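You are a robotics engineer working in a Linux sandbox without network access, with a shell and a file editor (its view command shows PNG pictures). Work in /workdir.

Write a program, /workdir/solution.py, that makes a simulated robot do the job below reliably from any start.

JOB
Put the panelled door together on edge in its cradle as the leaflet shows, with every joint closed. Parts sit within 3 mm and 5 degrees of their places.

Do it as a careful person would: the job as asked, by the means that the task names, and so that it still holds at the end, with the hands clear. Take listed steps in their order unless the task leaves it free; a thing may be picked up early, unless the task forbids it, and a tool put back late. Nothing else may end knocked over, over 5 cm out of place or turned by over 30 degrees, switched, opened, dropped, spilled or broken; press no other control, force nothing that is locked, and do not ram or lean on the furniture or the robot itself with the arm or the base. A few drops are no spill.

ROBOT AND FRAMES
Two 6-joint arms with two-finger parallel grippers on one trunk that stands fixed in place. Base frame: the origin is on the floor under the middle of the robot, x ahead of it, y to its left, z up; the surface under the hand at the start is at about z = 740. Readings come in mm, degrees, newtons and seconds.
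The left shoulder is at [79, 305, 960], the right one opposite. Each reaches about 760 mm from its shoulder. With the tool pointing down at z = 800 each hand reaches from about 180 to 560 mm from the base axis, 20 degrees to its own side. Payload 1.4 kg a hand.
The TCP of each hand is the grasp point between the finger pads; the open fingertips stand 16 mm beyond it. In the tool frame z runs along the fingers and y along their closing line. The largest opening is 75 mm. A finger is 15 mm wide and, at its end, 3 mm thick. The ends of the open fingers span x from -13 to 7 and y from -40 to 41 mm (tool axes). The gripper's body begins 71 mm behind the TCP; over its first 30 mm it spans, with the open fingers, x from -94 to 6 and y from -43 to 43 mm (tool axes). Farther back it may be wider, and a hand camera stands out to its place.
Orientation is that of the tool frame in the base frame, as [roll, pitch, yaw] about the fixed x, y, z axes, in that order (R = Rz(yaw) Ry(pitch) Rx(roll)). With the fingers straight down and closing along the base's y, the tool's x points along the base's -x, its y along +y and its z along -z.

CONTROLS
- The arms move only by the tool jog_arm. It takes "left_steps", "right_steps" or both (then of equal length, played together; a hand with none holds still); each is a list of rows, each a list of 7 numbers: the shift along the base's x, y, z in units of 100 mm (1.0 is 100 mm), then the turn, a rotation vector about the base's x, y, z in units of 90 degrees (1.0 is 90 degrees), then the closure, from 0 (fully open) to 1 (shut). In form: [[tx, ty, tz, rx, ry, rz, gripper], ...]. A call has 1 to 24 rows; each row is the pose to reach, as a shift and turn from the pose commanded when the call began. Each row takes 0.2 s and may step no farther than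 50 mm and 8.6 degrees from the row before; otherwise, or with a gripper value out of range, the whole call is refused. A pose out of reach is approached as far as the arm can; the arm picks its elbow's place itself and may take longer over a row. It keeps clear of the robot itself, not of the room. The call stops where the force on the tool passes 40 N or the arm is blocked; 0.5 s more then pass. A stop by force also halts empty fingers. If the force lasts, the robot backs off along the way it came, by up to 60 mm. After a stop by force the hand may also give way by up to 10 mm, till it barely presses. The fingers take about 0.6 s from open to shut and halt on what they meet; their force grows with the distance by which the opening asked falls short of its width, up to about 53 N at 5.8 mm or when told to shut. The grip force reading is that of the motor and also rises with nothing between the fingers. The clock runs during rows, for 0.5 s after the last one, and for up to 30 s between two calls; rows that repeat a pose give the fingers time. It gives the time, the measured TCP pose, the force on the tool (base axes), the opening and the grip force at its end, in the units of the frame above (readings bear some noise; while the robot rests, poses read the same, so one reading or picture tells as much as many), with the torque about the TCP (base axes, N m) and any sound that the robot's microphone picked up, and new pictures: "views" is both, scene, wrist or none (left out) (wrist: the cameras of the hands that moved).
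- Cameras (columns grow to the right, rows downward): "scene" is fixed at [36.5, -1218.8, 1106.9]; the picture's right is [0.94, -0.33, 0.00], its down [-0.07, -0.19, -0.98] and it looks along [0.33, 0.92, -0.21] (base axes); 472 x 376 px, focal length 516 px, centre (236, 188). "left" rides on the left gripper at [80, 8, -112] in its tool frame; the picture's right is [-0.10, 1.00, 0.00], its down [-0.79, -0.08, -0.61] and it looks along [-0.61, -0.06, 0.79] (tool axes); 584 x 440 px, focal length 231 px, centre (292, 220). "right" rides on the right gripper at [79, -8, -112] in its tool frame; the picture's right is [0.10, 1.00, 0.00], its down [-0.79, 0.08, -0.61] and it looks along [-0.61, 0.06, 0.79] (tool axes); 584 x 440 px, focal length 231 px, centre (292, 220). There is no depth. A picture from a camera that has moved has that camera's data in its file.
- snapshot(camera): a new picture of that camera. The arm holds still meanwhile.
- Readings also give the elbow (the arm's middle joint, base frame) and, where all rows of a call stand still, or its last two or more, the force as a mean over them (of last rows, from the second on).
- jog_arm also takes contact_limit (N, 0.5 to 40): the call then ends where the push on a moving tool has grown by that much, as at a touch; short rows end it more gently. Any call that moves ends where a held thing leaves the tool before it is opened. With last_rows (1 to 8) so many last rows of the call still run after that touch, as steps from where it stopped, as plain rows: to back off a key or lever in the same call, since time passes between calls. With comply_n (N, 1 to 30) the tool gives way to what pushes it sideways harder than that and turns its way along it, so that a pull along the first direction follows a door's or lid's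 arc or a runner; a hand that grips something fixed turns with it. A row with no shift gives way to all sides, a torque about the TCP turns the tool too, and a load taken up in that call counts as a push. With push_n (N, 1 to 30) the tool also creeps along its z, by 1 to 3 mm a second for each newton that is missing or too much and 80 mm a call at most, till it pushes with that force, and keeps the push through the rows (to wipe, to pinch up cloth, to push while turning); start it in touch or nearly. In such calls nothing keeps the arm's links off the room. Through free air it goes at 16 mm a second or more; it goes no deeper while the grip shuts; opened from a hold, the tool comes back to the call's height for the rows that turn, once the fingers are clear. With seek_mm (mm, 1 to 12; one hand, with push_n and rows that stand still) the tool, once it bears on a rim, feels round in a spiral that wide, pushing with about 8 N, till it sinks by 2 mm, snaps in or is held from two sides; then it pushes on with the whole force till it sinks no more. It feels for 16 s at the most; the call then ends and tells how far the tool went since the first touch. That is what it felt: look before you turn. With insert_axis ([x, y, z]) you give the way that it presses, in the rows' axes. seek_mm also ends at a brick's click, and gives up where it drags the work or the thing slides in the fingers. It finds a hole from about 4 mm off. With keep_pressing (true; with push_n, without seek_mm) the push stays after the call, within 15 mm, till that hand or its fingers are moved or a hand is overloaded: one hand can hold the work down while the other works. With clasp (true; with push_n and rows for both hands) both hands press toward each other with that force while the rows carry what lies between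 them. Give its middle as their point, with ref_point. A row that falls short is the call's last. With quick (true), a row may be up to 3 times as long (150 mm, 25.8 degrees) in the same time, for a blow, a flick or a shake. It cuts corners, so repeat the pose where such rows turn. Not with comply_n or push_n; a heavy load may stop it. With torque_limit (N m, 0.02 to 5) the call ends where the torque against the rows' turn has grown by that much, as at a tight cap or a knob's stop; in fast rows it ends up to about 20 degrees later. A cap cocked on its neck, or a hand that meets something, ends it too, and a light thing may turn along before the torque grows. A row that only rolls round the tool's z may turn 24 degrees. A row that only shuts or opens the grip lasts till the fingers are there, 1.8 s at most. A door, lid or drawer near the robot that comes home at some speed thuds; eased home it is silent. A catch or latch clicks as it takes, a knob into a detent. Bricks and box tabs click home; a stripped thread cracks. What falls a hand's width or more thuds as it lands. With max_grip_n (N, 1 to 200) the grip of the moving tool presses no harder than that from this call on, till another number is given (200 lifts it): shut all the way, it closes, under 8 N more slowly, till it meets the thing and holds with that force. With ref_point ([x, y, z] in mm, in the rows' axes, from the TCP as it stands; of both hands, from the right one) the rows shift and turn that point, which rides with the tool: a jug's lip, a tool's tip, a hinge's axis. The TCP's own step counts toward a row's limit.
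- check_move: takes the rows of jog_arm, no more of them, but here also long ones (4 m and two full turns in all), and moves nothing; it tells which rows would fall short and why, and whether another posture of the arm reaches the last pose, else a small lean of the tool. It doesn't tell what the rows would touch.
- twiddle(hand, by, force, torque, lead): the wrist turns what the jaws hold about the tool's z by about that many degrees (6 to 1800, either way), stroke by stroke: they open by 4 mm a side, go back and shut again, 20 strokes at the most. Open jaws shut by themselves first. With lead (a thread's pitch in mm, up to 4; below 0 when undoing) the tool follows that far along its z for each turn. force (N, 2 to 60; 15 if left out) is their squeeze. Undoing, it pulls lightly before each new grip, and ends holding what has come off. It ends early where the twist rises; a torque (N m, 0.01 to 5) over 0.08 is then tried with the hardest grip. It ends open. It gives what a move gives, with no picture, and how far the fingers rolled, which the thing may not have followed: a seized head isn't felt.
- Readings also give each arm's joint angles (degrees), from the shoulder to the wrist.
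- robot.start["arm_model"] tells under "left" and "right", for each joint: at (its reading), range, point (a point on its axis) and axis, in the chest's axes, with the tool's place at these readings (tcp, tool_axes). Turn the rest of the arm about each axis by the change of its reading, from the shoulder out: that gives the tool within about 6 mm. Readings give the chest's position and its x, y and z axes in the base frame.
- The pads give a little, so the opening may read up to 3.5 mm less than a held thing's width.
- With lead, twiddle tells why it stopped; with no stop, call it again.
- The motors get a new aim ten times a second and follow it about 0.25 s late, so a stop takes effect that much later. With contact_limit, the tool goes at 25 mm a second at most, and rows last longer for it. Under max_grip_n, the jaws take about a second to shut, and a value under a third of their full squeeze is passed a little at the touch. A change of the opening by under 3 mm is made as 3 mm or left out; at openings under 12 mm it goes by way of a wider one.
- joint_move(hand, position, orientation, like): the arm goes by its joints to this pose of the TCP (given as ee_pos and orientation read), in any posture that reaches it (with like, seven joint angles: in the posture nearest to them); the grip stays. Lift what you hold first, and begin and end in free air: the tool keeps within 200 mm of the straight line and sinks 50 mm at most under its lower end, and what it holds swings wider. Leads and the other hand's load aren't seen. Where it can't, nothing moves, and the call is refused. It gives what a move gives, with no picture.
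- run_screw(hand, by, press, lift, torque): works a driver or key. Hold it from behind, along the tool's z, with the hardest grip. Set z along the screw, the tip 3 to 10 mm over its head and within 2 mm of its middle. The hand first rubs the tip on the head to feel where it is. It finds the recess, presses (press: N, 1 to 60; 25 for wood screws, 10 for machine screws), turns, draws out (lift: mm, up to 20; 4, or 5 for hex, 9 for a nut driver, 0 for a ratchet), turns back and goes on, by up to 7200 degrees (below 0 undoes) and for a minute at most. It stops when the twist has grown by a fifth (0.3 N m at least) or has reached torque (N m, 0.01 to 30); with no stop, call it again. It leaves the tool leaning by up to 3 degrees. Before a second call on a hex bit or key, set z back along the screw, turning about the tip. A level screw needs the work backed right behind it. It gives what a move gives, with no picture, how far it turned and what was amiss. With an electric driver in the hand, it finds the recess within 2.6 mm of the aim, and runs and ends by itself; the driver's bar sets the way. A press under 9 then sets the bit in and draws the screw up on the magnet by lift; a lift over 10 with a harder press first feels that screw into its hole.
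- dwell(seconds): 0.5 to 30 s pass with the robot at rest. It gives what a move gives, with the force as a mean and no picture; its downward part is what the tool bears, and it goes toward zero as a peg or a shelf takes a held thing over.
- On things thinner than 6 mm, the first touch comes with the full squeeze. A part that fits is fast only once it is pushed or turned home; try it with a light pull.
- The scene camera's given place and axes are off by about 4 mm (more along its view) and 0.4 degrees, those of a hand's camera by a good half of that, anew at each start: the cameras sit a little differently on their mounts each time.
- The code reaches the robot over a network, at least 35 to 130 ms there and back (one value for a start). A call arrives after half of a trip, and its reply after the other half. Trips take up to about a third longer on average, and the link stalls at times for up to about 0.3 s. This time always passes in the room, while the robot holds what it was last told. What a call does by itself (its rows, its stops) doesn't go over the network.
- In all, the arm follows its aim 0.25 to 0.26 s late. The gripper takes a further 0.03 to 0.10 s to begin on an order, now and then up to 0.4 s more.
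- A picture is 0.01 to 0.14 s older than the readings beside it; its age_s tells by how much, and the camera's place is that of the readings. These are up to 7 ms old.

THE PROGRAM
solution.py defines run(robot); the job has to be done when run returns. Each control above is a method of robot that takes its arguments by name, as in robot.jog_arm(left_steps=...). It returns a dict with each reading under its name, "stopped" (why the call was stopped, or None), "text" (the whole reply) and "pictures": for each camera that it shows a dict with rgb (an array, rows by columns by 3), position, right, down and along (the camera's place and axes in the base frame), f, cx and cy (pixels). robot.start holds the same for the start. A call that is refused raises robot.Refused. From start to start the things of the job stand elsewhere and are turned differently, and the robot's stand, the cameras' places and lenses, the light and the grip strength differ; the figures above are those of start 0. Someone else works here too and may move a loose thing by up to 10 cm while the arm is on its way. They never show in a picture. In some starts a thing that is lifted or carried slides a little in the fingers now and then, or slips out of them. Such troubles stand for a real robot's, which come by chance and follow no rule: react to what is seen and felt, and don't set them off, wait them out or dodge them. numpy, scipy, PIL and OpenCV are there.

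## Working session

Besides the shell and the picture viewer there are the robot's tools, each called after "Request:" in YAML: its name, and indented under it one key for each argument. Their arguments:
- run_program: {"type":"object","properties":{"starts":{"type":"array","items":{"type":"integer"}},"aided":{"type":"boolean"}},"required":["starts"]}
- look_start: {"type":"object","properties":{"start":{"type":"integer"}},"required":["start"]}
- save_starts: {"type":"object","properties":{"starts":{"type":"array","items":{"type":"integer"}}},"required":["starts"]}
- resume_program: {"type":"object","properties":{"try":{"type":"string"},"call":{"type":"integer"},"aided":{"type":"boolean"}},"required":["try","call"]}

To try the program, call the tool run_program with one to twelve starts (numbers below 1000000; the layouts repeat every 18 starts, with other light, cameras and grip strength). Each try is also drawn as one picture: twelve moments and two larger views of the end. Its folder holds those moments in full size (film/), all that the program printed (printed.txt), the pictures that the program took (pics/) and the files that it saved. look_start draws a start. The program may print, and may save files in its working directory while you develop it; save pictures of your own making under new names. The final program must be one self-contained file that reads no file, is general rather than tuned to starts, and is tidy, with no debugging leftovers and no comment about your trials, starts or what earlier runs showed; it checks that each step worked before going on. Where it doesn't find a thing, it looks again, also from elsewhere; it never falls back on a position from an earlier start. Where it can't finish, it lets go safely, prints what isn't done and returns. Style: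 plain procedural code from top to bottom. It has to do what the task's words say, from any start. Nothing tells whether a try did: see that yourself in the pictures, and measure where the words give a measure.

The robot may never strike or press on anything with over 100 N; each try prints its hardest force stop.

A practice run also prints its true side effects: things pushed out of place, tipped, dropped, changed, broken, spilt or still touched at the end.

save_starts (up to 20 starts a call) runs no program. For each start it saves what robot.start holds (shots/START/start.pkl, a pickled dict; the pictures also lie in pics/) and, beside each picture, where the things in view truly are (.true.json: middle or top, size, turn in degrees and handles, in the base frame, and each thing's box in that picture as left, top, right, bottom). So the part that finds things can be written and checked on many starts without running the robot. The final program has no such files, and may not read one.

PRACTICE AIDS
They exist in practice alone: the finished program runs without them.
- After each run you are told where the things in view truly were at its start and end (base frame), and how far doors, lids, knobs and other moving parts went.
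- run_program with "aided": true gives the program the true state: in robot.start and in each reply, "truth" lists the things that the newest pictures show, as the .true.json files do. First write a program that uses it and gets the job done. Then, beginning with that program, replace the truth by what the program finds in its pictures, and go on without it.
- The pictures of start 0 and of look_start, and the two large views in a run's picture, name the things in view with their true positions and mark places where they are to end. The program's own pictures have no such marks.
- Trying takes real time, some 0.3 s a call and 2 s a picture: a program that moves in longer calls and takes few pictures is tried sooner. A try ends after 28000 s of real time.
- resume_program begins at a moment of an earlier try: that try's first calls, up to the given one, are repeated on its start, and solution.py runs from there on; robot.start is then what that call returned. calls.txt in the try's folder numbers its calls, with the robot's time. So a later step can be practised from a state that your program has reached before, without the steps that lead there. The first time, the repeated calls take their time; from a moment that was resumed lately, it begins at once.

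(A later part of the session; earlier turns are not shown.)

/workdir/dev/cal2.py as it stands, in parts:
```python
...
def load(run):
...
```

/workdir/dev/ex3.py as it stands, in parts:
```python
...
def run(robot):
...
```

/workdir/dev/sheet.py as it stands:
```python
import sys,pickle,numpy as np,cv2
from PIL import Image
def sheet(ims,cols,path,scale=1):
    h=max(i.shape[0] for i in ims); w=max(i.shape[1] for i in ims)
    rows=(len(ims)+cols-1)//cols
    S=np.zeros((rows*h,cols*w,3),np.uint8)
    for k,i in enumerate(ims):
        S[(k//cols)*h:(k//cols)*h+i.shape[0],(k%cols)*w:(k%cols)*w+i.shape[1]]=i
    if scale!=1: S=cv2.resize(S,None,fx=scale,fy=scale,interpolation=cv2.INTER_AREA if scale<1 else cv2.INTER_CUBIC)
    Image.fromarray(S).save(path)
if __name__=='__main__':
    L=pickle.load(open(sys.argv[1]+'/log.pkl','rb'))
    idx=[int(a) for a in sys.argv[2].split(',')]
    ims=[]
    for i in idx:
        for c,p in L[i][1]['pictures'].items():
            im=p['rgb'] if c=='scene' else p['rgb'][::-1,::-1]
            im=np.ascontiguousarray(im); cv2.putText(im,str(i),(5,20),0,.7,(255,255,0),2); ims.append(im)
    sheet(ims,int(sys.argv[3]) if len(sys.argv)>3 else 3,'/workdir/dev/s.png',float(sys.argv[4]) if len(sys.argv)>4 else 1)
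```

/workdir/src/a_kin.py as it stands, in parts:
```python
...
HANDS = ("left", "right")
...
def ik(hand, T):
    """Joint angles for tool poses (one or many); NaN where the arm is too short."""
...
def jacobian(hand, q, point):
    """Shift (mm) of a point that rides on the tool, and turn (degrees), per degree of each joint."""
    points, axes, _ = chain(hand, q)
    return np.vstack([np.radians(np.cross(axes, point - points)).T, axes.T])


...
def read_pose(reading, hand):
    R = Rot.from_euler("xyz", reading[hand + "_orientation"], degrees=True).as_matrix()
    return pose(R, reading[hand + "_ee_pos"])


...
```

View /workdir/start0/pics/000_scene.png

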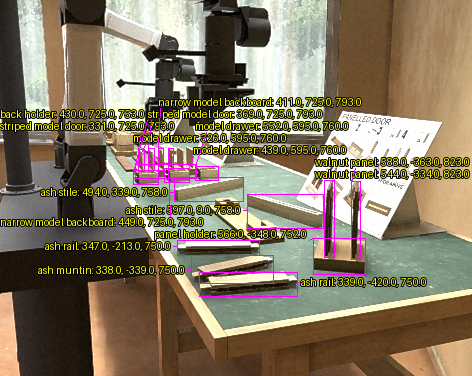

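```bash
cd /workdir; cat dev/cal2.py dev/cal3.py dev/cal4.py dev/reach.py; cat dev/ex2.py; cat shots/0/pics/*scene*.true.json | head -120
```

```text
exec(open('dev/cal1.py').read().split("if __name__")[0])
import glob
from PIL import Image
def load(run):
    V=[]
    try:
        L=pickle.load(open(run+'/log.pkl','rb'))
        for h,r in L:
            if h in HANDS and h in r.get('pictures',{}):
                V.append(dict(h=h,r=r,v=make_view(r['pictures'][h],h,r[h+'_width']),C0=camera_pose(r['pictures'][h])))
    except FileNotFoundError:
        for f in sorted(glob.glob(run+'/pics/0*_left.png'))[9:]:
            p=json.load(open(f[:-3]+'json'));p['rgb']=np.array(Image.open(f).convert('RGB'))
            v=make_view(p,'left',75);v['mask']|=gripper_mask('left',22,(440,584))
            V.append(dict(h='left',r=None,v=v,C0=camera_pose(p)))
    return V
def pts(model,ids):
    A=np.array([l[0] for l in model['lines']]);B=np.array([l[1] for l in model['lines']]);i=ids[:,0].astype(int)
    return A[i]+ids[:,1:]*(B[i]-A[i])
def ba(V,W,D,iters,free):
    keys=free;nd=len(keys);nw=3*len(W);ng=nd+nw+3
    W0=[T.copy() for n,T in W];D0_=dict(D);ext=np.zeros(3)
    for it in range(iters):
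        M=models(D);Md=[models({**D,k:D[k]+.01}) for k in keys]
        H=np.zeros((ng,ng));g=np.zeros(ng);back=[];tot=[]
        for a in V:
            if it in(0,2,4): a['C'],_,_=fitcam(a['v'],a['C0'],W,M)
            C=a['C'];sc=[(M[n],inv(C)@T) for n,T in W]
            ed=visible_edges(a['v'],sc,range(len(sc)),4)
            if len(ed['uv'])<30: back.append(None);continue
            place,st=edge_profiles(a['v'],ed,5);blur=2.5 if it<4 else 1.5 if it<7 else .9
            at,fit=nearest_edges(place,st,blur);c=(place.shape[1]-1)//2
            r=at[:,c];w=fit[:,c]/.5**2
            Jc=edge_jacobian(a['v'],ed);Jg=np.zeros((len(r),ng))
            for k,(n,T) in enumerate(W):
                m=ed['thing']==k
                if not m.any(): continue
                Tk=sc[k][1];gl=Jc[m,:3]@Tk[:3,:3];ids=M[n]['ids'][ed['index'][m]];P=pts(M[n],ids)
                for j in range(nd): Jg[m,j]=(gl*(pts(Md[j][n],ids)-P)).sum(1)/.01
                gw=Jc[m,:3]@C[:3,:3].T;Pw=P@T[:3,:3].T
                Jg[m,nd+3*k:nd+3*k+3]=np.c_[gw[:,:2],np.radians(np.cross(Pw,gw)[:,2])]
            d=(ed['uv']-a['v']['centre']);dn=(d*ed['across']).sum(1)
            gray=a['v']['rgb'].mean(-1);S=lambda p:cv2.remap(gray,p[None].astype('f4'),None,cv2.INTER_LINEAR)[0]+10
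            p0=ed['uv']+r[:,None]*ed['across'];i0,i1=S(p0-1.5*ed['across']),S(p0+1.5*ed['across'])
            Jg[:,-3:]=np.c_[dn*.01,dn*(d**2).sum(1)/231**2*.01,(i0-i1)/(i0+i1)]
            r=r-Jg[:,-3:]@ext
            Hc=(Jc.T*w)@Jc+np.eye(6)*1e-2;Hcg=(Jc.T*w)@Jg;gc=(Jc.T*w)@r
            K=np.linalg.solve(Hc,Hcg);H+=(Jg.T*w)@Jg-Hcg.T@K;g+=(Jg.T*w)@r-K.T@gc
            back.append((np.linalg.solve(Hc,gc),K));a['q']=fit[:,c];a['ed']=ed;a['H']=Hc;tot.append(r[fit[:,c]>.3])
        pr=np.r_[np.full(nd,1/9),np.tile([1/.3**2,1/.3**2,1/.3**2],len(W)),1,1,1];pr[nd:nd+2]=1e-3
        cur=np.r_[[D[k]-D0_[k] for k in keys],np.concatenate([[*(T[:2,3]-T0[:2,3]),turn_of(T@inv(T0))[2]] for (n,T),T0 in zip(W,W0)]),ext]
        x=np.linalg.solve(H+np.diag(pr),g-pr*cur)
        for j,k in enumerate(keys): D[k]+=x[j]
        for k,(n,T) in enumerate(W):
            e=x[nd+3*k:nd+3*k+3];T[:2,3]+=e[:2];T[:3,:3]=rot(e[2]*EZ)@T[:3,:3]
        ext+=x[-3:]
        for a,b in zip(V,back):
            if b: a['C']=a['C']@inv(twist(b[0]-b[1]@x))
    print('rms',np.concatenate(tot).std(),'ext',ext,'cradle',W[0][1][:3,3],turn_of(W[0][1]),'q',np.mean([a['q'].mean() for a in V if 'q' in a]))
    print(' '.join(f'{k}={D[k]:.2f}' for k in keys))
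if __name__=='__main__':
    run=sys.argv[1];lay=int(sys.argv[2]);c=eval(sys.argv[3])
    GAMMA=float(sys.argv[4]);V=load(run);W=world(lay,c);D=dict(D0);D.update(ux=26,uy0=96,uy1=156,by=170,bz=12,uz=34,body=69,mty=8.5,mm=8.5,fz=58,fy=36,ex=3,gx=3.3,mx=4.2);GAMMA=float(sys.argv[4])
    ba(V,W,D,12,['bz','uz','px','py','m1','mty','fx','fy','fz'])
    pickle.dump((V,W,D),open('/tmp/ba_'+run.split('/')[-1]+'.pkl','wb'))
exec(open('dev/cal1.py').read().split("if __name__")[0])
from scipy.optimize import least_squares
def grav(h,q):
    P,A,T=chain(h,q)
    ms=[(1.47,(P[1]+P[2])/2,1),(.98,(P[2]+P[3])/2,2),(.47,(P[3]+P[4])/2,3),(.4,P[4],4),(.8,apply(T,(-35,0,-90)),5)]
    return np.array([sum(np.cross(c-P[j],(0,0,-9.81*m))@A[j]/1000 for m,c,k in ms if k>=j) for j in range(6)])
for run in('005_start13','005_start31'):
    V,W,D=pickle.load(open(f'/tmp/ba_{run}.pkl','rb'))
    for h in HANDS:
        U=[a for a in V if a['h']==h and 'q' in a and a['q'].mean()>.55 and np.sqrt(np.diag(np.linalg.inv(a['H'])))[:3].max()<.5]
        X=[inv(read_pose(a['r'],h))@a['C0'] for a in U];X0=pose(X[0][:3,:3],np.mean([x[:3,3] for x in X],0))
        for a in U:
            a['qm']=ik(h,a['C0']@inv(X0));a['g']=grav(h,a['qm']);a['fr']=np.clip((a['r']['qc']-a['qm'])/np.array([.25,1.15,.9,.65,.7,.85]),-1,1)
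        if run[-2:]=='13' and h=='left':
            for a in U[:14]: print(a['qm'].round(),ik(h,a['C']@inv(X0))-a['qm'],a['g'][1:],a['fr'].round(1))
        def res(x,use,raw=False):
            o=[]
            for a in U:
                q=a['qm']+x[:6]+use[0]*x[12:18]*a['g']+use[1]*x[18:24]*a['fr']+use[2]*x[24:30]*np.tanh(a['g']/.15)+use[3]*x[30:36]*(a['qm']-[0,30,90,30,90,0])/100
                E=inv(twist(use[4]*x[36:42]*[1,1,1,.2,.2,.2])@fk(h,q)@X0@twist(x[6:12]))@a['C'];o.append(np.r_[E[:3,3],turn_of(E)])
            o=np.array(o)
            return o if raw else np.r_[(o/[.5,.5,.5,.12,.12,.12]).ravel(),x[:6]/3,x[6:9]/2,x[9:12]/.3,x[12:]/2]
        for use in([0,0,0,0,0],[1,0,0,0,0],[1,1,0,0,0],[1,0,1,0,0],[1,0,0,1,0],[1,0,0,0,1],[1,1,1,1,1]):
            s=least_squares(res,np.zeros(42),args=(use,),loss='soft_l1');o=res(s.x,use,True)
            print(run[-2:],h,len(U),use,'rms',o.std(0),*([s.x[:6],s.x[6:12],s.x[12:18]] if use in([1,0,0,0,0],) else s.x.reshape(-1,6)[2:] if sum(use)==5 else []))
exec(open('dev/cal3.py').read().split("for run in")[0])
def cols(h,a,X0):
    q=a['qm'];P,A,T=chain(h,q);c=a['C0'][:3,3];J=jacobian(h,q,c)
    tw=lambda p,ax:np.r_[np.radians(np.cross(ax,c-p)),ax]
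    tr=lambda ax:np.r_[ax,0,0,0]
    B={}
    B['off']=(J,2.)
    B['cam']=(np.array([tr(x) for x in a['C0'][:3,:3].T]+[tw(c,x) for x in a['C0'][:3,:3].T]).T,np.array([2,2,3,.25,.25,.25]))
    B['grav']=((J*a['g'])[:,1:5],np.array([.1,.1,.5,.5]))
    B['play']=(J*a['fr'],.2)
    B['gsign']=((J*np.tanh(a['g']/.1))[:,3:5],.2)
    B['bt']=(np.array([tr(x) for x in np.eye(3)]).T,2.)
    B['br']=(np.array([tw(P[0]-60*EZ,x) for x in np.eye(3)[:2]]).T,1.5)
    B['gain']=(J*(q-[0,30,90,30,90,0])/100,.5)
    B['len']=(np.array([tr((P[k+1]-P[k])/np.linalg.norm(P[k+1]-P[k])) for k in range(4)]+[tr(A[1])]).T,1.5)
    L=[]
    for k in(1,2,3,4,5):
        u=np.cross(A[k],P[k]-P[k-1] if k<5 else A[4]);u/=np.linalg.norm(u);L+=[tw(P[k],u),tw(P[k],np.cross(A[k],u))]
    B['axis']=(np.array(L).T,.5)
    B['sin']=(np.c_[J*np.sin(np.radians(q)),J*np.cos(np.radians(q))],.5)
    return B
data=[]
for run in('005_start13','005_start31'):
    V,W,D=pickle.load(open(f'/tmp/ba_{run}.pkl','rb'))
    for h in HANDS:
        U=[a for a in V if a['h']==h and 'q' in a and a['q'].mean()>.55 and np.sqrt(np.diag(np.linalg.inv(a['H'])))[:3].max()<.5]
        X=[inv(read_pose(a['r'],h))@a['C0'] for a in U];X0=pose(X[0][:3,:3],np.mean([x[:3,3] for x in X],0))
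        for a in U:
            a['qm']=ik(h,a['C0']@inv(X0));a['g']=grav(h,a['qm']);a['fr']=np.clip((a['r']['qc']-a['qm'])/np.array([.25,1.15,.9,.65,.7,.85]),-1,1)
            a['B']=cols(h,a,X0)
            a['y']=np.r_[a['C'][:3,3]-a['C0'][:3,3],turn_of(a['C']@inv(a['C0']))]
        data.append((run[-2:]+h,U))
def fit(use,show=False):
    ev=[];rm=[]
    for name,U in data:
        S=np.concatenate([np.ones(U[0]['B'][k][0].shape[1])*U[0]['B'][k][1] for k in use])
        w=np.tile(1/np.array([.3,.3,.3,.06,.06,.06]),len(U))
        A=np.vstack([np.hstack([a['B'][k][0] for k in use]) for a in U])*S*w[:,None];y=np.concatenate([a['y'] for a in U])*w
        H=A.T@A+np.eye(len(S));x=np.linalg.solve(H,A.T@y);r=y-A@x
        ev.append(r@r+x@x+np.linalg.slogdet(H)[1]);rm.append((r/w).reshape(-1,6).std(0))
        if show:
            i=0;print(name)
            for k in use:
                n=U[0]['B'][k][0].shape[1];print('   ',k,(x*S)[i:i+n]);i+=n
    print(use,np.round(ev),np.mean(rm,0))
b=['off','cam','play','grav']
fit(b)
for k in('bt','br','gain','len','axis','sin','gsign'): fit(b+[k])
b+=['br']
for k in('bt','gain','len','axis','sin','gsign'): fit(b+[k])
fit(b+['bt','gsign'],True)
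exec(open('dev/cal1.py').read().split("if __name__")[0])
CR=[(480,-15),(370,85),(465,75),(480,-10),(405,165),(470,155),(480,115),(515,185),(520,180),(400,-25),(470,15),(510,-40),(480,-35),(370,-29),(460,80),(410,115),(430,120),(375,100)]
def ok(h,T,m=4):
    q=ik(h,T);return np.all((q>Q_LOW+m)&(q<Q_HIGH-m),-1)&(q[...,2]>22)
def rng_(A,m):
    A=A[m]
    if not len(A): return '-'
    g=np.split(A,np.flatnonzero(np.diff(A)>5)+1);return ','.join(f'{a[0]}..{a[-1]}' for a in g)
A=np.arange(-90,95,5)
if __name__=='__main__':
  for s in range(18):
    W=world(s,CR[s]);c=W[0][1];o=[]
    def feas(Ts,z):
        r=[]
        for h in HANDS:
            for yaw in(90,-90):
                G=np.array([tool((0,0,z),yaw,a) for a in A])
                m=np.all([ok(h,T@G) for T in Ts],0)
                if m.any(): r.append(f"{h[0]}{'+' if yaw>0 else '-'}{rng_(A,m)}")
        return ' '.join(r)
    print(s,CR[s])
    for n,T in W:
        if n=='panel': print('   pick',feas([T,shifted(T,30*EZ)],50),end=' |')
    for y in(-60,60): print(' bay',y,feas([c@pose(None,(0,y,117+d)) for d in(0,155)],50),end=' |')
    print()
import pickle
LOG=[]
def run(robot):
    _watchdog(600); t0=_time.monotonic()
    try: body(robot)
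    finally: pickle.dump(LOG,open('log.pkl','wb'))
    print('real time',_time.monotonic()-t0, _os.cpu_count())
    t1=_time.process_time(); A=np.random.rand(200,200)
    for i in range(200): np.sin(A@A)
    print('bench',_time.process_time()-t1)
    _watchdog(2)
    try:
        for i in range(10000): np.sin(A@A)
        print('watchdog did not fire')
    except _Timeout: print('watchdog fired')
def body(robot):
    LOG.append(('start',robot.start))
    qc={h:ik(h,read_pose(robot.start,h)) for h in HANDS}
    G={'left':0,'right':0}
    def go(h,T,g=None,views='wrist',tag=''):
        if g is not None: G[h]=g
        q=ik(h,T)
        if not np.all((q>Q_LOW+3)&(q<Q_HIGH-3)) or q[2]<25: print('skip',h,T[:3,3],q.round()); return
        q0=qc[h]
        for n in range(1,80):
            Ts=[fk(h,q0+(q-q0)*i/n) for i in range(n+1)]
            if all(np.linalg.norm(a[:3,3]-b[:3,3])<35 and np.linalg.norm(turn_of(b@inv(a)))<8 for a,b in zip(Ts,Ts[1:])): break
        Ts+=[Ts[-1]]*2
        while len(Ts)>1:
            A=Ts[0];part=Ts[1:21];Ts=Ts[len(part):]
            r=robot.jog_arm(**{h+'_steps':[[*((B[:3,3]-A[:3,3])/100),*(turn_of(B@inv(A))/90),G[h]] for B in part]},views=views if len(Ts)==1 else 'none')
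        qc[h]=q
        e=joints(r,h)-q
        out=[l for l in r['text'].split('\n') if 'reach' in l or 'sound' in l]
        print(len(LOG),h,T[:3,3].round(),e.round(2),r['stopped'],out)
        if out or r['stopped']: qc[h]=joints(r,h)
        r['qc']=q
        LOG.append((h,r))
    def aim(target,yaw,tilt,dist,roll=0):
        T=tool((0,0,0),yaw,tilt,roll)
        d=T[:3,:3]@np.array([-.25,0,.97])
        return shifted(T,np.array(target)-dist*d-T[:3,:3]@np.array([80,0,-112]))
    home={'left':tool((280,380,960),10,10),'right':tool((280,-420,980),-20,10)}
    go('left',home['left']);go('right',home['right'])
    rng=np.random.default_rng(1)
    for h in HANDS:
        n=0
        go(h,tool((360,SIDE[h]*150,960),0,20))
        for k in range(3000):
            if n>=26: break
            T=aim((370,-35+rng.uniform(-60,60),750),rng.uniform(-100,100),rng.uniform(-25,65),rng.uniform(220,400),rng.uniform(-25,25))
            q=ik(h,T)
            if not np.all((q>Q_LOW+5)&(q<Q_HIGH-5)) or q[2]<28: continue
            ok=True
            for s in np.linspace(0.1,1,12):
                B=fk(h,qc[h]+s*(q-qc[h]))
                P=apply(B,[(0,0,16),(100,0,-112),(-94,45,-71),(-94,-45,-71),(6,45,-71),(6,-45,-71),(-44,0,-200)])
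                if P[:,2].min()<815 or P[:,0].max()>560 or np.any((P[:,0]<210)&(P[:,2]<920)) or P[:,0].min()<130 or np.any((P[:,1]<-200)&(P[:,0]>350)&(P[:,2]<940)): ok=False
            if ok:
                go(h,T,g=0 if n%5 else 0.5);n+=1
        go(h,tool((360,SIDE[h]*150,980),0,20),views='none')
        go(h,home[h])
{"time_s": 0.0, "things": [{"name": "ash stile", "centre": [597.0, 9.0, 758.0], "size": [280.0, 20.0, 36.0], "yaw": -73.0, "tilt": 0, "foot_top_z": [740.0, 776.0], "box": [247, 194, 323, 228]}, {"name": "ash stile", "centre": [494.0, 339.0, 758.0], "size": [280.0, 20.0, 36.0], "yaw": 25.0, "tilt": 180, "foot_top_z": [740.0, 776.0], "box": [174, 177, 243, 201]}, {"name": "ash rail", "centre": [347.0, -213.0, 750.0], "size": [36.0, 20.0, 174.0], "yaw": -106.0, "tilt": 90, "foot_top_z": [740.0, 760.0], "box": [177, 240, 259, 255]}, {"name": "ash rail", "centre": [339.0, -420.0, 750.0], "size": [36.0, 20.0, 174.0], "yaw": -97.0, "tilt": 90, "foot_top_z": [740.0, 760.0], "box": [199, 272, 297, 296]}, {"name": "ash muntin", "centre": [338.0, -339.0, 750.0], "size": [32.0, 20.0, 174.0], "yaw": -79.0, "tilt": 90, "foot_top_z": [740.0, 760.0], "box": [191, 255, 273, 283]}, {"name": "walnut panel", "centre": [544.0, -334.0, 823.0], "size": [100.0, 11.0, 150.0], "yaw": -123.0, "tilt": 0, "foot_top_z": [748.0, 898.0], "box": [324, 180, 334, 257]}, {"name": "walnut panel", "centre": [588.0, -363.0, 823.0], "size": [100.0, 11.0, 150.0], "yaw": -123.0, "tilt": 0, "foot_top_z": [748.0, 898.0], "box": [351, 181, 360, 259]}, {"name": "model drawer", "centre": [326.0, 595.0, 760.0], "size": [61.0, 82.0, 41.0], "yaw": -87.0, "tilt": 0, "foot_top_z": [740.0, 781.0], "box": [133, 170, 158, 184]}, {"name": "model drawer", "centre": [439.0, 595.0, 760.0], "size": [61.0, 82.0,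 41.0], "yaw": -90.0, "tilt": 0, "foot_top_z": [740.0, 781.0], "box": [164, 168, 189, 182]}, {"name": "model drawer", "centre": [552.0, 595.0, 760.0], "size": [61.0, 82.0, 41.0], "yaw": -93.0, "tilt": 0, "foot_top_z": [740.0, 781.0], "box": [195, 166, 218, 180]}, {"name": "striped model door", "centre": [331.0, 725.0, 793.0], "size": [98.0, 12.0, 89.0], "yaw": -90.0, "tilt": 0, "foot_top_z": [748.0, 837.0], "box": [138, 149, 144, 171]}, {"name": "striped model door", "centre": [369.0, 725.0, 793.0], "size": [98.0, 12.0, 89.0], "yaw": -90.0, "tilt": 0, "foot_top_z": [748.0, 837.0], "box": [148, 148, 154, 170]}, {"name": "panel holder", "centre": [566.0, -348.0, 752.0], "size": [130.0, 96.0, 25.0], "yaw": -123.0, "tilt": 0, "foot_top_z": [740.0, 765.0], "box": [313, 238, 365, 274]}, {"name": "narrow model backboard", "centre": [411.0, 725.0, 793.0], "size": [68.0, 4.0, 89.0], "yaw": -90.0, "tilt": 0, "foot_top_z": [748.0, 837.0], "box": [158, 148, 163, 170]}, {"name": "narrow model backboard", "centre": [449.0, 725.0, 793.0], "size": [68.0, 4.0, 89.0], "yaw": -90.0, "tilt": 0, "foot_top_z": [748.0, 837.0], "box": [168, 148, 173, 169]}, {"name": "back holder", "centre": [430.0, 725.0, 753.0], "size": [116.0, 218.0, 26.0], "yaw": -90.0, "tilt": 0, "foot_top_z": [740.0, 766.0], "box": [135, 164, 196, 178]}]}
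```

```bash
cd /workdir; python3 - <<'E'
import pickle
L=pickle.load(open('runs/003_start0/log.pkl','rb'))
for i,(t,r) in enumerate(L): print(i,t,list(r.get('pictures',{})),r['left_ee_pos'],r['right_ee_pos'])
print(L[3][1]['text'])
E
cat dev/cal1.py; ls runs/003_start0 runs/006_start2; cat runs/006_start2/calls.txt | head -5
```

```text
0 start ['scene', 'right', 'left'] [307.7, 377.5, 962.9] [291.7, -265.6, 1026.0]
1 right ['right'] [307.6, 377.4, 962.9] [333.2, -328.0, 866.5]
2 right ['right'] [307.6, 377.4, 962.9] [332.9, -328.4, 805.3]
3 right ['right'] [307.6, 377.5, 962.9] [327.9, -213.3, 802.5]
4 right ['right'] [307.6, 377.4, 962.9] [329.4, -216.4, 797.0]
5 right ['right'] [307.6, 377.4, 962.9] [330.9, -209.3, 796.2]
6 right ['right'] [307.6, 377.4, 962.9] [326.5, -398.9, 801.7]
7 right ['right'] [307.6, 377.4, 962.9] [329.4, -402.7, 800.7]
8 right ['right'] [307.6, 377.4, 962.9] [398.4, -329.6, 862.4]
9 right ['right'] [307.6, 377.4, 962.9] [438.9, -278.9, 844.2]
10 right ['right'] [307.7, 377.4, 962.9] [397.9, -280.3, 950.0]
11 right ['right'] [307.7, 377.4, 962.9] [334.1, -329.8, 977.1]
12 left ['left'] [430.8, 100.8, 903.4] [333.8, -330.0, 977.0]
13 left ['left'] [446.1, 84.2, 816.2] [333.6, -330.0, 977.0]
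14 left ['left'] [464.5, -14.2, 817.1] [333.8, -330.3, 976.9]
15 left ['left'] [447.0, 95.7, 852.7] [333.8, -330.3, 976.9]
16 left ['left'] [551.4, 130.9, 848.1] [333.7, -330.3, 976.9]
17 left ['left'] [555.7, 128.3, 836.4] [333.6, -330.3, 976.9]
18 left ['left'] [513.9, 145.2, 829.7] [333.4, -330.4, 976.9]
19 left ['left'] [482.4, 231.8, 851.7] [333.3, -330.4, 976.9]
20 left ['left'] [484.6, 227.8, 954.1] [333.1, -330.3, 976.9]
21 left ['left'] [542.8, 250.8, 983.6] [333.0, -330.4, 977.0]
22 left ['left'] [542.1, 129.7, 984.0] [332.9, -330.4, 977.0]
23 left ['left'] [553.6, 51.0, 990.9] [332.9, -330.4, 977.0]
24 left ['left'] [519.1, 75.6, 900.1] [332.8, -330.4, 977.0]
25 left ['left'] [524.1, 240.0, 901.7] [332.7, -330.4, 977.0]
26 left ['left'] [254.6, 485.5, 999.7] [332.6, -330.4, 977.0]
t: 5.5
left_ee_pos: [307.6, 377.5, 962.9]
left_orientation: [179.4, -1.2, -179.5]
left_force: [-0.1, -0.6, 0.2]
left_mean force: [-0.13, 0.25, 0.09]
left_torque: [0.0, 0.01, 0.05]
left_width: 75.0
left_finger_force: 0.0
left_joint angles: [-14.4, 7.5, 0.0, 100.7, 72.8, 90.9, -13.9]
left_elbow: [113.0, 314.2, 1221.8]
right_ee_pos: [327.9, -213.3, 802.5]
right_orientation: [179.3, 0.5, -179.1]
right_force: [-4.5, -2.1, 1.4]
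right_mean force: [-4.79, -1.11, 0.39]
right_torque: [0.04, -0.04, 0.05]
right_width: 75.0
right_finger_force: 0.0
right_joint angles: [15.3, 23.5, 0.0, 119.3, 36.5, 89.4, 14.5]
right_elbow: [181.1, -267.0, 1202.0]
right joints allow a turn about the tool's z of: [100.0, -140.0]
chest position: [0.1, 0.1, 960.0]
chest axes: [[1.0, 0.0, 0.0], [0.0, 1.0, 0.0], [0.0, 0.0, 1.0]]
import pickle,json,sys,time
sys.path.insert(0,'dev');from sheet import sheet
for f in('src/a_kin.py','src/b_see.py','dev/models0.py'): exec(open(f).read())
np.set_printoptions(precision=2,suppress=True,linewidth=200)
def world(layout,c):
    W=[('cradle',pose(None,(*c,740)))]
    for t in json.load(open(f'shots/{layout}/pics/000_scene.true.json'))['things']:
        n,T=truth_pose(t)
        if n: W.append((n,T))
    return W
def fitcam(view,C,W,M,sig=(8,3),steps=((150,30),(20,8),(1,4),(1,4)),wanted=None):
    for it,(tries,reach) in enumerate(steps):
        sc=[(M[n],inv(C)@T) for n,T in W]
        ed=visible_edges(view,sc,wanted or range(len(sc)),8 if it==0 else 5)
        S=np.array([sig[0]]*3+[sig[1]]*3)*(1 if it==0 else .3)
        e,target,q=align(view,ed,edge_jacobian(view,ed)*S,tries,reach)
        C=C@inv(twist(e*S))
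    return C,ed,q
if __name__=='__main__':
    L=pickle.load(open('runs/005_start13/log.pkl','rb'))
    W=world(13,(370,-35));M=models(D0);ims=[]
    for i in (5,9,36,44):
        h,r=L[i];v=make_view(r['pictures'][h],h,r[h+'_width']);C0=camera_pose(r['pictures'][h])
        t=time.time();C,ed,q=fitcam(v,C0,W,M)
        print(time.time()-t,C[:3,3]-C0[:3,3],turn_of(C@inv(C0)),len(q),q.mean())
        ims.append(overlay(v,ed,q))
    sheet(ims,2,'dev/s.png',.75)
runs/003_start0:
calls.txt
film
film.png
log.pkl
pics
printed.txt
solution.py

runs/006_start2:
calls.txt
film
film.png
out.txt
pics
printed.txt
solution.py
1 3.9 s jog_arm
2 6.5 s dwell
3 17.1 s dwell
4 18.3 s jog_arm
5 19.4 s jog_arm
```

```bash
cd /workdir; python3 dev/sheet.py runs/003_start0 1,2,8,9,12,13,16,20,22 3 1
```

```text
(no output)
```

View /workdir/dev/s.png

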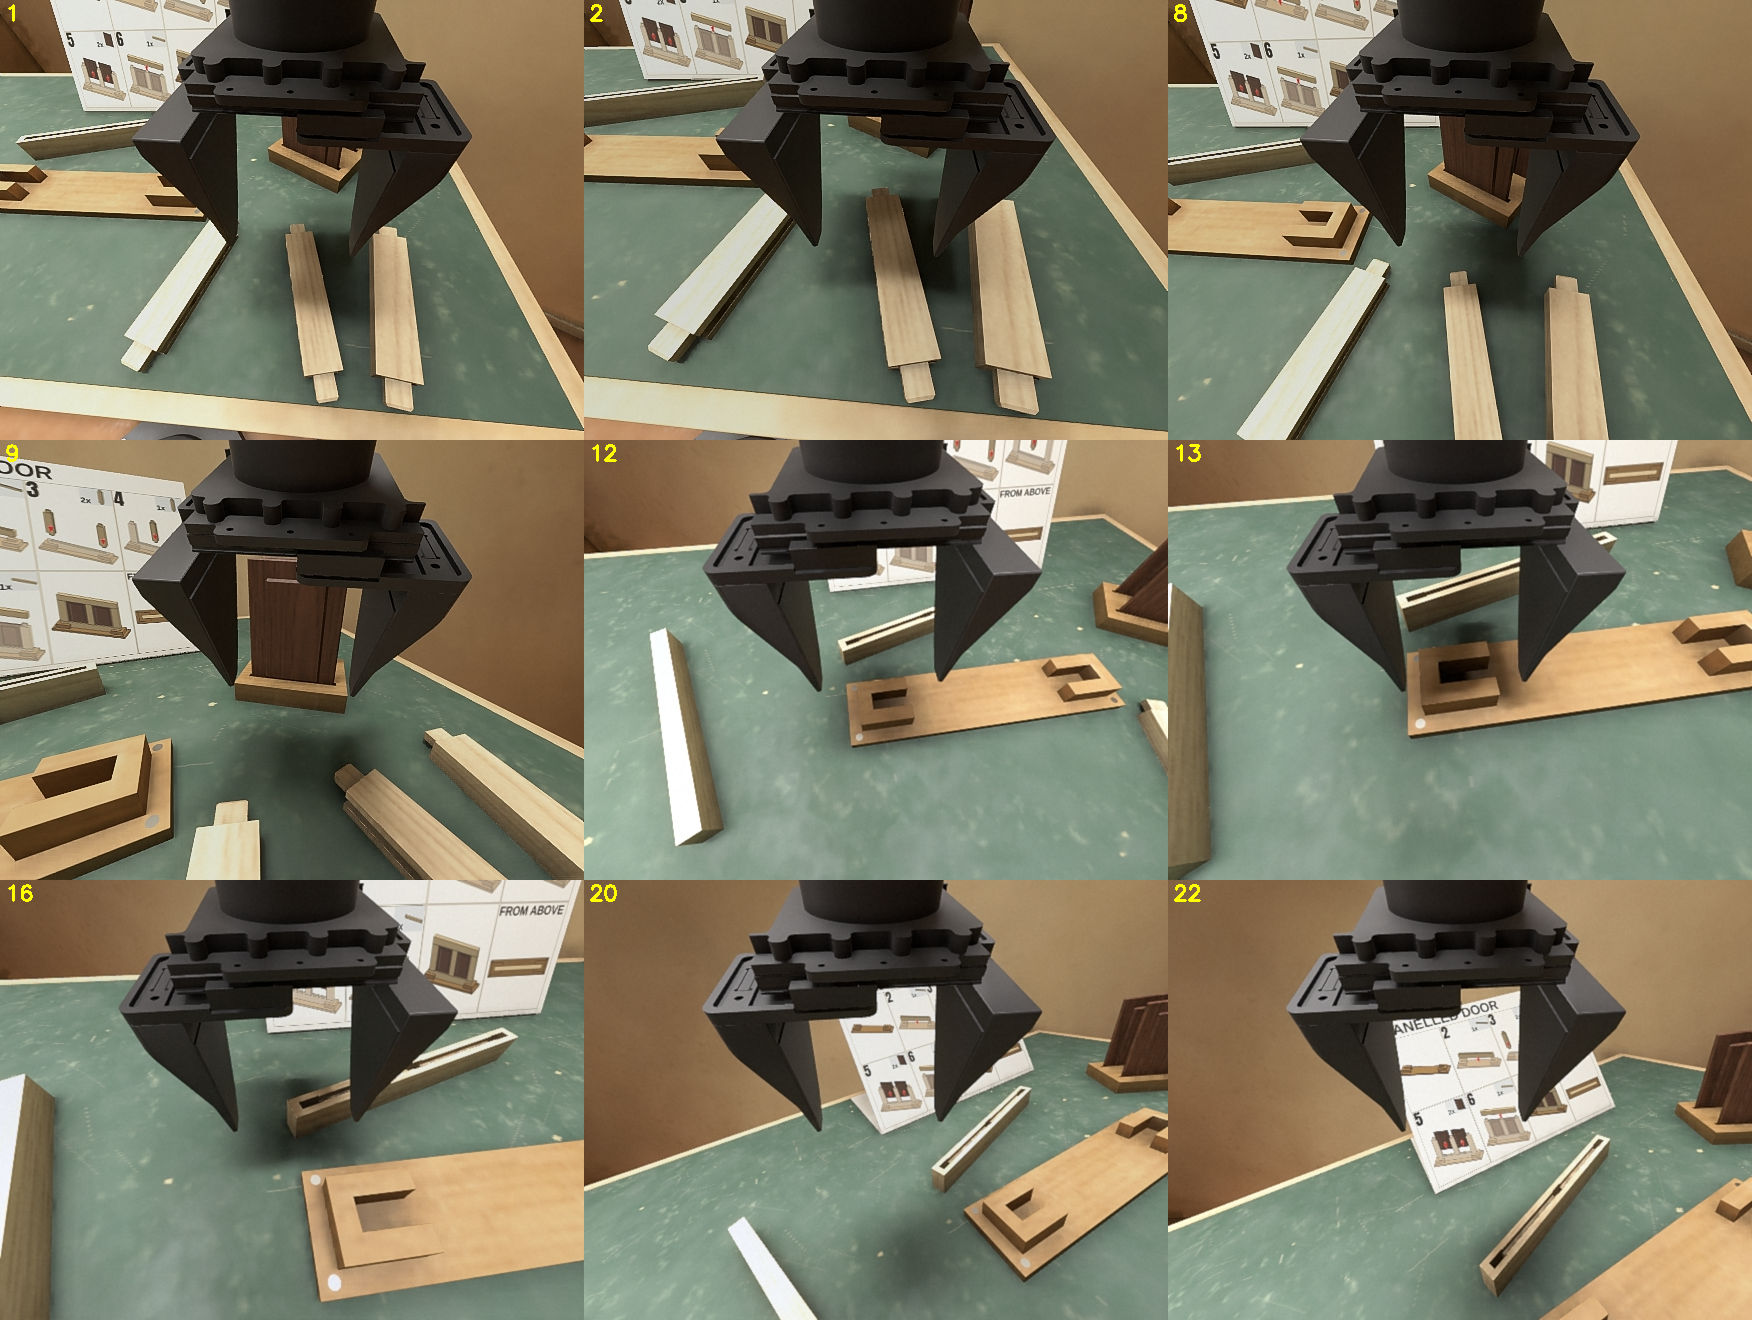

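```bash
cd /workdir; cat > dev/kp.py <<'E'
import pickle,sys
exec(open('src/a_kin.py').read())
np.set_printoptions(precision=2,suppress=True,linewidth=200)
for run in('005_start13','005_start31'):
  L=pickle.load(open(f'runs/{run}/log.pkl','rb'))
  for h in HANDS:
    E=[];Tq=[]
    for t,r in L:
        if t!=h or 'qc' not in r: continue
        T=read_pose(r,h);q=ik(h,T)
        J=jacobian(h,q,T[:3,3]);F=np.array(r.get(h+'_mean force',r[h+'_force']));M=np.array(r[h+'_torque'])
        tau=np.degrees(J[:3].T@F)/1000+J[3:].T@M
        E.append(r['qc']-q);Tq.append(tau)
    E=np.array(E);Tq=np.array(Tq)
    k=(E*Tq).sum(0)/(E*E).sum(0)
    print(run,h,'kp Nm/rad',np.degrees(k),'res',(Tq-k*E).std(0),'|tau|',np.median(abs(Tq),0),'|e|',np.median(abs(E),0))
    if h=='left' and run[-2:]=='13':
        for e,t in zip(E[:12],Tq): print(e,t)
E
python3 dev/kp.py; cat runs/006_start2/out.txt | head -70; cat dev/ex3.py
```

```text
005_start13 left kp Nm/rad [-13.98  19.95 -79.5   46.59  -3.17  -3.46] res [0.28 0.58 0.75 0.89 0.14 0.13] |tau| [0.22 0.57 1.62 1.1  0.06 0.08] |e| [0.29 0.98 0.92 0.8  0.76 0.75]
[-0.51 -0.93  0.79 -0.66 -0.68 -0.88] [ 0.19 -0.29 -1.24 -0.78 -0.12  0.07]
[ 0.17  1.03 -1.37 -0.54  0.94  0.59] [-0.14  0.65  1.83  1.25  0.01 -0.13]
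[ 0.23  0.62 -0.15  0.13 -0.34 -0.67] [0.09 1.23 2.32 1.74 0.01 0.09]
[ 0.33 -1.19  1.28  0.12  0.54 -0.73] [-0.21 -0.61 -1.69 -1.19  0.06 -0.02]
[-0.3   1.08 -0.89  0.55 -0.49  0.76] [ 0.26  1.43  2.31  1.94  0.06 -0.21]
[-0.35 -1.29  0.68 -0.68 -0.81 -0.81] [-0.01 -0.35 -1.43 -0.97 -0.01 -0.05]
[-0.32  1.15 -1.49  0.97  0.71  0.68] [ 0.58  0.73  1.88  1.24 -0.18  0.09]
[-0.49 -1.6   0.88  0.12 -0.92 -0.98] [-0.35 -0.4  -1.73 -1.34  0.11 -0.23]
[ 0.5  -1.08  1.21 -1.13  0.96  1.  ] [-0.1  -0.48 -1.56 -1.    0.07 -0.21]
[-0.29  0.74  0.9  -1.35  0.73  0.75] [ 0.28 -0.71 -0.68 -0.23 -0.12 -0.06]
[-0.37  0.78 -0.19  0.14  0.18  0.49] [ 0.17  0.79  1.93  1.49 -0.02  0.02]
[-0.15 -1.61  1.54 -1.47 -0.6  -0.52] [-0.03 -0.43 -1.67 -1.12  0.02 -0.09]
005_start13 right kp Nm/rad [-21.94  34.19 -98.72  64.51  -1.33  -7.61] res [0.25 0.41 0.73 0.94 0.08 0.16] |tau| [0.22 0.69 1.81 1.2  0.06 0.16] |e| [0.24 0.95 0.87 0.74 0.68 0.6 ]
005_start31 left kp Nm/rad [-23.01  21.35 -87.98  54.55  -2.2   -3.99] res [0.26 0.59 0.6  0.87 0.14 0.13] |tau| [0.23 0.58 1.55 1.   0.09 0.07] |e| [0.3  1.08 0.85 0.78 0.69 0.73]
005_start31 right kp Nm/rad [-26.87  35.33 -85.23  59.46  -0.73  -6.57] res [0.26 0.28 0.66 0.89 0.07 0.16] |tau| [0.19 0.62 1.88 1.21 0.05 0.15] |e| [0.25 1.02 1.   0.91 0.63 0.63]
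rest [-0.37 -0.92 -0.48  0.96 -0.88 -0.35] [-0.31 -0.9  -0.38  0.65 -0.79 -0.3 ] [-0.28 -0.82 -0.23  0.6  -0.88 -0.36]
big [-0.44 -0.53 -0.77 -0.76 -0.88 -0.64]
0.03 [ 0.01 -0.01  0.03 -0.02  0.    0.01] [-0.46 -0.57 -0.77 -0.82 -0.91 -0.66]
0.03 [ 0.04  0.03  0.02 -0.02  0.06 -0.04] [-0.45 -0.57 -0.79 -0.86 -0.88 -0.73]
0.03 [-0.04 -0.05  0.3  -0.06 -0.07 -0.05] [-0.52 -0.65 -0.51 -0.95 -0.98 -0.81]
0.05 [0.04 0.04 0.09 0.13 0.02 0.12] [-0.53 -0.66 -0.48 -0.87 -1.01 -0.74]
0.05 [ 0.15  0.12 -0.03  0.31  0.29  0.17] [-0.43 -0.59 -0.56 -0.61 -0.77 -0.62]
0.05 [-0.04 -0.02  0.04  0.03 -0.12 -0.1 ] [-0.52 -0.66 -0.56 -0.63 -0.94 -0.77]
0.1 [ 0.07 -0.04  0.14 -0.17  0.08  0.04] [-0.55 -0.8  -0.53 -0.9  -0.96 -0.83]
0.1 [ 0.14  0.04 -0.15  0.29  0.3   0.26] [-0.51 -0.86 -0.78 -0.71 -0.76 -0.67]
0.1 [ 0.13  0.02  0.21 -0.02  0.15  0.09] [-0.48 -0.95 -0.67 -0.83 -0.71 -0.68]
0.2 [0.17 0.3  0.01 0.27 0.16 0.17] [-0.51 -0.85 -0.86 -0.76 -0.76 -0.72]
0.2 [0.15 0.29 0.15 0.25 0.15 0.26] [-0.56 -0.76 -0.91 -0.71 -0.81 -0.65]
0.4 [0.55 0.44 0.59 0.4  0.57 0.51] [-0.4  -0.71 -0.72 -0.71 -0.64 -0.54]
big [0.59 1.26 0.74 1.15 0.83 0.96]
-0.03 [-0.11 -0.07  0.01 -0.21 -0.45 -0.27] [0.5  1.22 0.78 0.97 0.4  0.72]
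-0.03 [-0.03  0.05 -0.09  0.07  0.03  0.07] [0.5  1.29 0.72 1.06 0.47 0.81]
-0.03 [-0.03 -0.   -0.05  0.04 -0.02 -0.03] [0.5  1.32 0.7  1.13 0.48 0.81]
-0.05 [-0.03 -0.01 -0.06  0.06 -0.02 -0.03] [0.52 1.36 0.69 1.24 0.52 0.83]
-0.05 [-0.05 -0.13  0.03 -0.44 -0.07 -0.29] [0.52 1.28 0.78 0.85 0.5  0.59]
-0.05 [ 0.02 -0.06  0.06 -0.09  0.05 -0.01] [0.58 1.28 0.89 0.81 0.6  0.63]
-0.1 [-0.13 -0.05 -0.39  0.05 -0.06 -0.15] [0.55 1.32 0.6  0.96 0.65 0.58]
-0.1 [-0.15 -0.04 -0.08  0.05 -0.34 -0.07] [0.5  1.38 0.62 1.11 0.41 0.61]
-0.1 [-0.11  0.01 -0.02 -0.14 -0.05 -0.05] [0.5  1.49 0.7  1.07 0.46 0.66]
-0.2 [-0.23 -0.08 -0.28  0.06 -0.07 -0.36] [0.47 1.61 0.62 1.33 0.59 0.5 ]
-0.2 [-0.19 -0.41 -0.1  -0.4  -0.38 -0.04] [0.48 1.4  0.72 1.14 0.42 0.66]
-0.4 [-0.36 -0.63  0.08 -0.69 -0.27 -0.6 ] [0.52 1.17 1.2  0.85 0.54 0.46]
rev [-0.03  0.03 -0.09  0.05 -0.01 -0.02] [0.44 0.98 0.95 0.77 0.39 0.28]
rev [ 0.07  0.04 -0.08  0.01  0.13  0.12] [0.46 0.8  0.7  0.66 0.39 0.24]
rev [-0.08  0.   -0.03  0.03  0.01  0.01] [0.33 0.58 0.5  0.56 0.26 0.1 ]
rev [-0.01  0.01 -0.03  0.02 -0.   -0.01] [ 0.27  0.37  0.29  0.46  0.12 -0.07]
rev [ 0.01  0.01 -0.01  0.01  0.01  0.01] [ 0.24  0.16  0.11  0.35 -0.   -0.22]
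rev [-0.01 -0.01  0.01 -0.01 -0.01 -0.01] [ 0.17 -0.07 -0.05  0.22 -0.15 -0.39]
rev [ 0.02 -0.    0.03 -0.06 -0.04 -0.07] [ 0.14 -0.3  -0.18  0.04 -0.33 -0.62]
rev [ 0.03  0.02 -0.01  0.05  0.09  0.28] [ 0.12 -0.49 -0.37 -0.04 -0.38 -0.5 ]
rev [-0.01  0.01  0.01  0.01  0.05  0.08] [ 0.06 -0.71 -0.52 -0.15 -0.47 -0.58]
rev [-0.04  0.32 -0.05  0.11  0.03  0.09] [-0.03 -0.61 -0.75 -0.17 -0.58 -0.65]
rev [ 0.03 -0.03  0.08 -0.08 -0.06  0.18] [-0.04 -0.86 -0.83 -0.37 -0.77 -0.63]
rev [0.1  0.11 0.37 0.02 0.26 0.08] [ 0.01 -0.97 -0.63 -0.48 -0.65 -0.71]
rev [-0.08  0.42  0.18 -0.1   0.05  0.1 ] [-0.12 -0.77 -0.62 -0.7  -0.73 -0.77]
rev [0.06 0.   0.22 0.04 0.25 0.13] [-0.11 -0.99 -0.57 -0.79 -0.62 -0.8 ]
dither [-0.06 -0.13  0.22  0.28 -0.12 -0.03] [-1.88 -1.29 -0.81]
dither [0.35 0.29 0.05 0.48 0.18 0.37] [-3.07  0.41 -2.58]
dither [ 0.11  0.43 -0.27  0.52 -0.01  0.12] [-1.26  0.17 -2.06]
dither [0.15 0.15 0.17 0.19 0.07 0.24] [-2.01 -0.26 -2.1 ]
t: 86.1
left_ee_pos: [313.9, 109.9, 967.0]
left_orientation: [-179.3, 0.1, 179.5]
left_force: [0.0, -0.6, -0.3]
left_mean force: [0.02, 0.21, 0.08]
left_torque: [0.0, -0.01, 0.0]
left_width: 75.1
left_finger_force: 0.0
left_joint angles: [32.4, 17.5, 0.0, 87.2, 74.8, 89.5, 31.8]
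left_elbow: [143.8, 247.1, 1212.0]
right_ee_pos: [404.5, -120.7, 872.3]
right_orientation: [-177.3, 38.0, 179.5]
right_force: [-1.4, 1.4, 2.3]
right_mean force: [-0.59, 0.39, 0.83]
right_torque: [-0.01, 0.05, -0.06]
right_width: 75.1
right_finger_force: 0.1
right_joint angles: [34.1, 12.4, 0.0, 121.0, 15.3, 112.8, 29.1]
right_elbow: [123.0, -257.1, 1218.1]
right joints allow a turn about the tool's z of: [90.0, -150.0]
chest position: [0.0, 0.1, 959.9]
chest axes: [[1.0, 0.0, 0.0], [0.0, 1.0, 0.0], [0.0, 0.0, 1.0]]
None 88.6
import pickle
def run(robot):
    _watchdog(400)
    out=open('out.txt','w');np.set_printoptions(precision=2,suppress=True,linewidth=200)
    P=lambda *a:print(*a,file=out,flush=True)
    h='right';r=robot.start
    D=np.array([.25,1.1,.85,.62,.68,.8])
    def rows(Q,hold=2,**k):
        A=fk(h,Q[0]);R=[[*((B[:3,3]-A[:3,3])/100),*(turn_of(B@inv(A))/90),0] for B in [fk(h,q) for q in Q[1:]]]
        return robot.jog_arm(right_steps=R+[R[-1]]*hold,**k)
    q=lambda r:ik(h,read_pose(r,h))
    qc=q(r);q1=ik(h,tool((420,-120,900),0,40))
    r=rows([qc+(q1-qc)*s for s in np.linspace(0,1,15)]);qc=q1
    P('rest',q(r)-qc,q(robot.dwell(seconds=2))-qc,q(robot.dwell(seconds=10))-qc)
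    for sgn in(1,-1):
        r=rows([qc,qc+sgn*2]);qc=qc+sgn*2;P('big',q(r)-qc)
        for st in(.03,.03,.03,.05,.05,.05,.1,.1,.1,.2,.2,.4):
            p=q(r);r=rows([qc,qc+sgn*st]);qc=qc+sgn*st;P(sgn*st,q(r)-p,q(r)-qc)
    for k in range(14):
        p=q(r);r=rows([qc,qc+D*.2]);qc=qc+D*.2;P('rev',q(r)-p,q(r)-qc)
    # decaying dither
    for k in range(4):
        qc2=qc+np.random.default_rng(k).normal(size=6)*.5
        amp=np.repeat(np.linspace(1.5,.7,10)*np.tile([1,-1],5),2)
        r=rows([qc]+[qc2+a*D for a in amp]+[qc2],hold=1);qc=qc2;P('dither',q(r)-qc,read_pose(r,h)[:3,3]-fk(h,qc)[:3,3])
    r=robot.jog_arm(right_steps=[[0,0,0,0,0,0,0]]*5,push_n=3);P(r['text'])
    r=robot.jog_arm(right_steps=[[0,0,-.01*i,0,0,0,0] for i in range(1,11)],contact_limit=3);P(r['stopped'],r['t'])
```

```bash
cd /workdir; cat > dev/lay.py <<'E'
import json
CR=[(480,-15),(370,85),(465,75),(480,-10),(405,165),(470,155),(480,115),(515,185),(520,180),(400,-25),(470,15),(510,-40),(480,-35),(370,-29),(460,80),(410,115),(430,120),(375,100)]
if __name__=='__main__':
  for s in range(18):
    t=json.load(open(f'shots/{s}/pics/000_scene.true.json'))['things']
    print(s,CR[s],' '.join(f"{a['name'].split()[-1][:3]}{'B' if a['tilt']==180 else ''}({a['centre'][0]:.0f},{a['centre'][1]:.0f},{a['yaw']:.0f})" for a in t if a['name'].startswith('ash') or a['name']=='panel holder' or 'leaflet' in a['name']))
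E
python3 dev/lay.py
```

```text
0 (480, -15) sti(597,9,-73) stiB(494,339,25) rai(347,-213,-106) rai(339,-420,-97) mun(338,-339,-79) hol(566,-348,-123)
1 (370, 85) sti(258,57,-84) stiB(418,417,17) rai(294,-136,-90) rai(334,-365,-79) mun(263,-231,-115) hol(471,-231,-67)
2 (465, 75) sti(341,245,-127) stiB(406,425,3) rai(366,-121,-99) rai(354,-349,-91) mun(393,-265,-85) hol(564,-277,-107)
3 (480, -10) sti(549,30,-91) stiB(560,311,-13) rai(432,-258,-105) rai(431,-454,-72) mun(433,-369,-92) hol(655,-342,-122)
4 (405, 165) sti(388,395,-7) stiB(391,483,8) rai(302,-63,-94) rai(348,-222,-75) mun(360,-124,-93)
5 (470, 155) sti(615,158,104) stiB(523,385,-5) rai(355,-47,-85) rai(494,-253,-69) mun(384,-168,-90)
6 (480, 115) sti(596,226,116) stiB(488,479,-11) rai(337,-86,-96) rai(415,-301,-62) mun(402,-163,-101)
7 (515, 185) sti(457,434,-175) stiB(495,536,-12) rai(455,-59,-75) rai(485,-271,-117) mun(440,-170,-87)
8 (520, 180) sti(388,136,104) stiB(541,555,0) rai(503,-47,-94) rai(437,-208,-78) mun(405,-114,-93)
9 (400, -25) sti(432,204,169) stiB(373,329,-7) rai(327,-223,-105) rai(317,-402,-98) mun(349,-307,-89) hol(539,-287,-94)
10 (470, 15) sti(332,76,92) stiB(415,348,9) rai(426,-193,-125) rai(444,-406,-74) mun(365,-300,-88) hol(585,-244,-84)
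11 (510, -40) sti(391,85,-122) stiB(497,291,-6) rai(404,-217,-122) rai(473,-474,-83) mun(436,-362,-72) hol(632,-360,-84)
12 (480, -35) sti(417,230,23) stiB(485,373,9) rai(343,-151,-120) rai(452,-406,-125) mun(348,-248,-91)
13 (370, -29) sti(306,219,-165) stiB(354,339,-3) rai(267,-245,-100) rai(258,-442,-78) mun(275,-330,-90) hol(450,-311,-76) lea(667,31,-94)
14 (460, 80) sti(345,138,-68) stiB(400,386,1) rai(338,-181,-93) rai(358,-320,-103) mun(359,-243,-92) hol(672,-176,-87)
15 (410, 115) sti(464,332,150) stiB(445,487,-7) rai(305,-127,-82) rai(413,-317,-96) mun(410,-231,-95) hol(537,-100,-94) lea(732,147,-90)
16 (430, 120) sti(307,257,89) stiB(433,462,-10) rai(341,-90,-114) rai(434,-283,-91) mun(283,-220,-88) hol(555,-140,-74)
17 (375, 100) sti(324,594,-154) stiB(334,349,21) rai(344,-100,-99) rai(367,-304,-125) mun(389,-184,-78) lea(680,230,-96)
```

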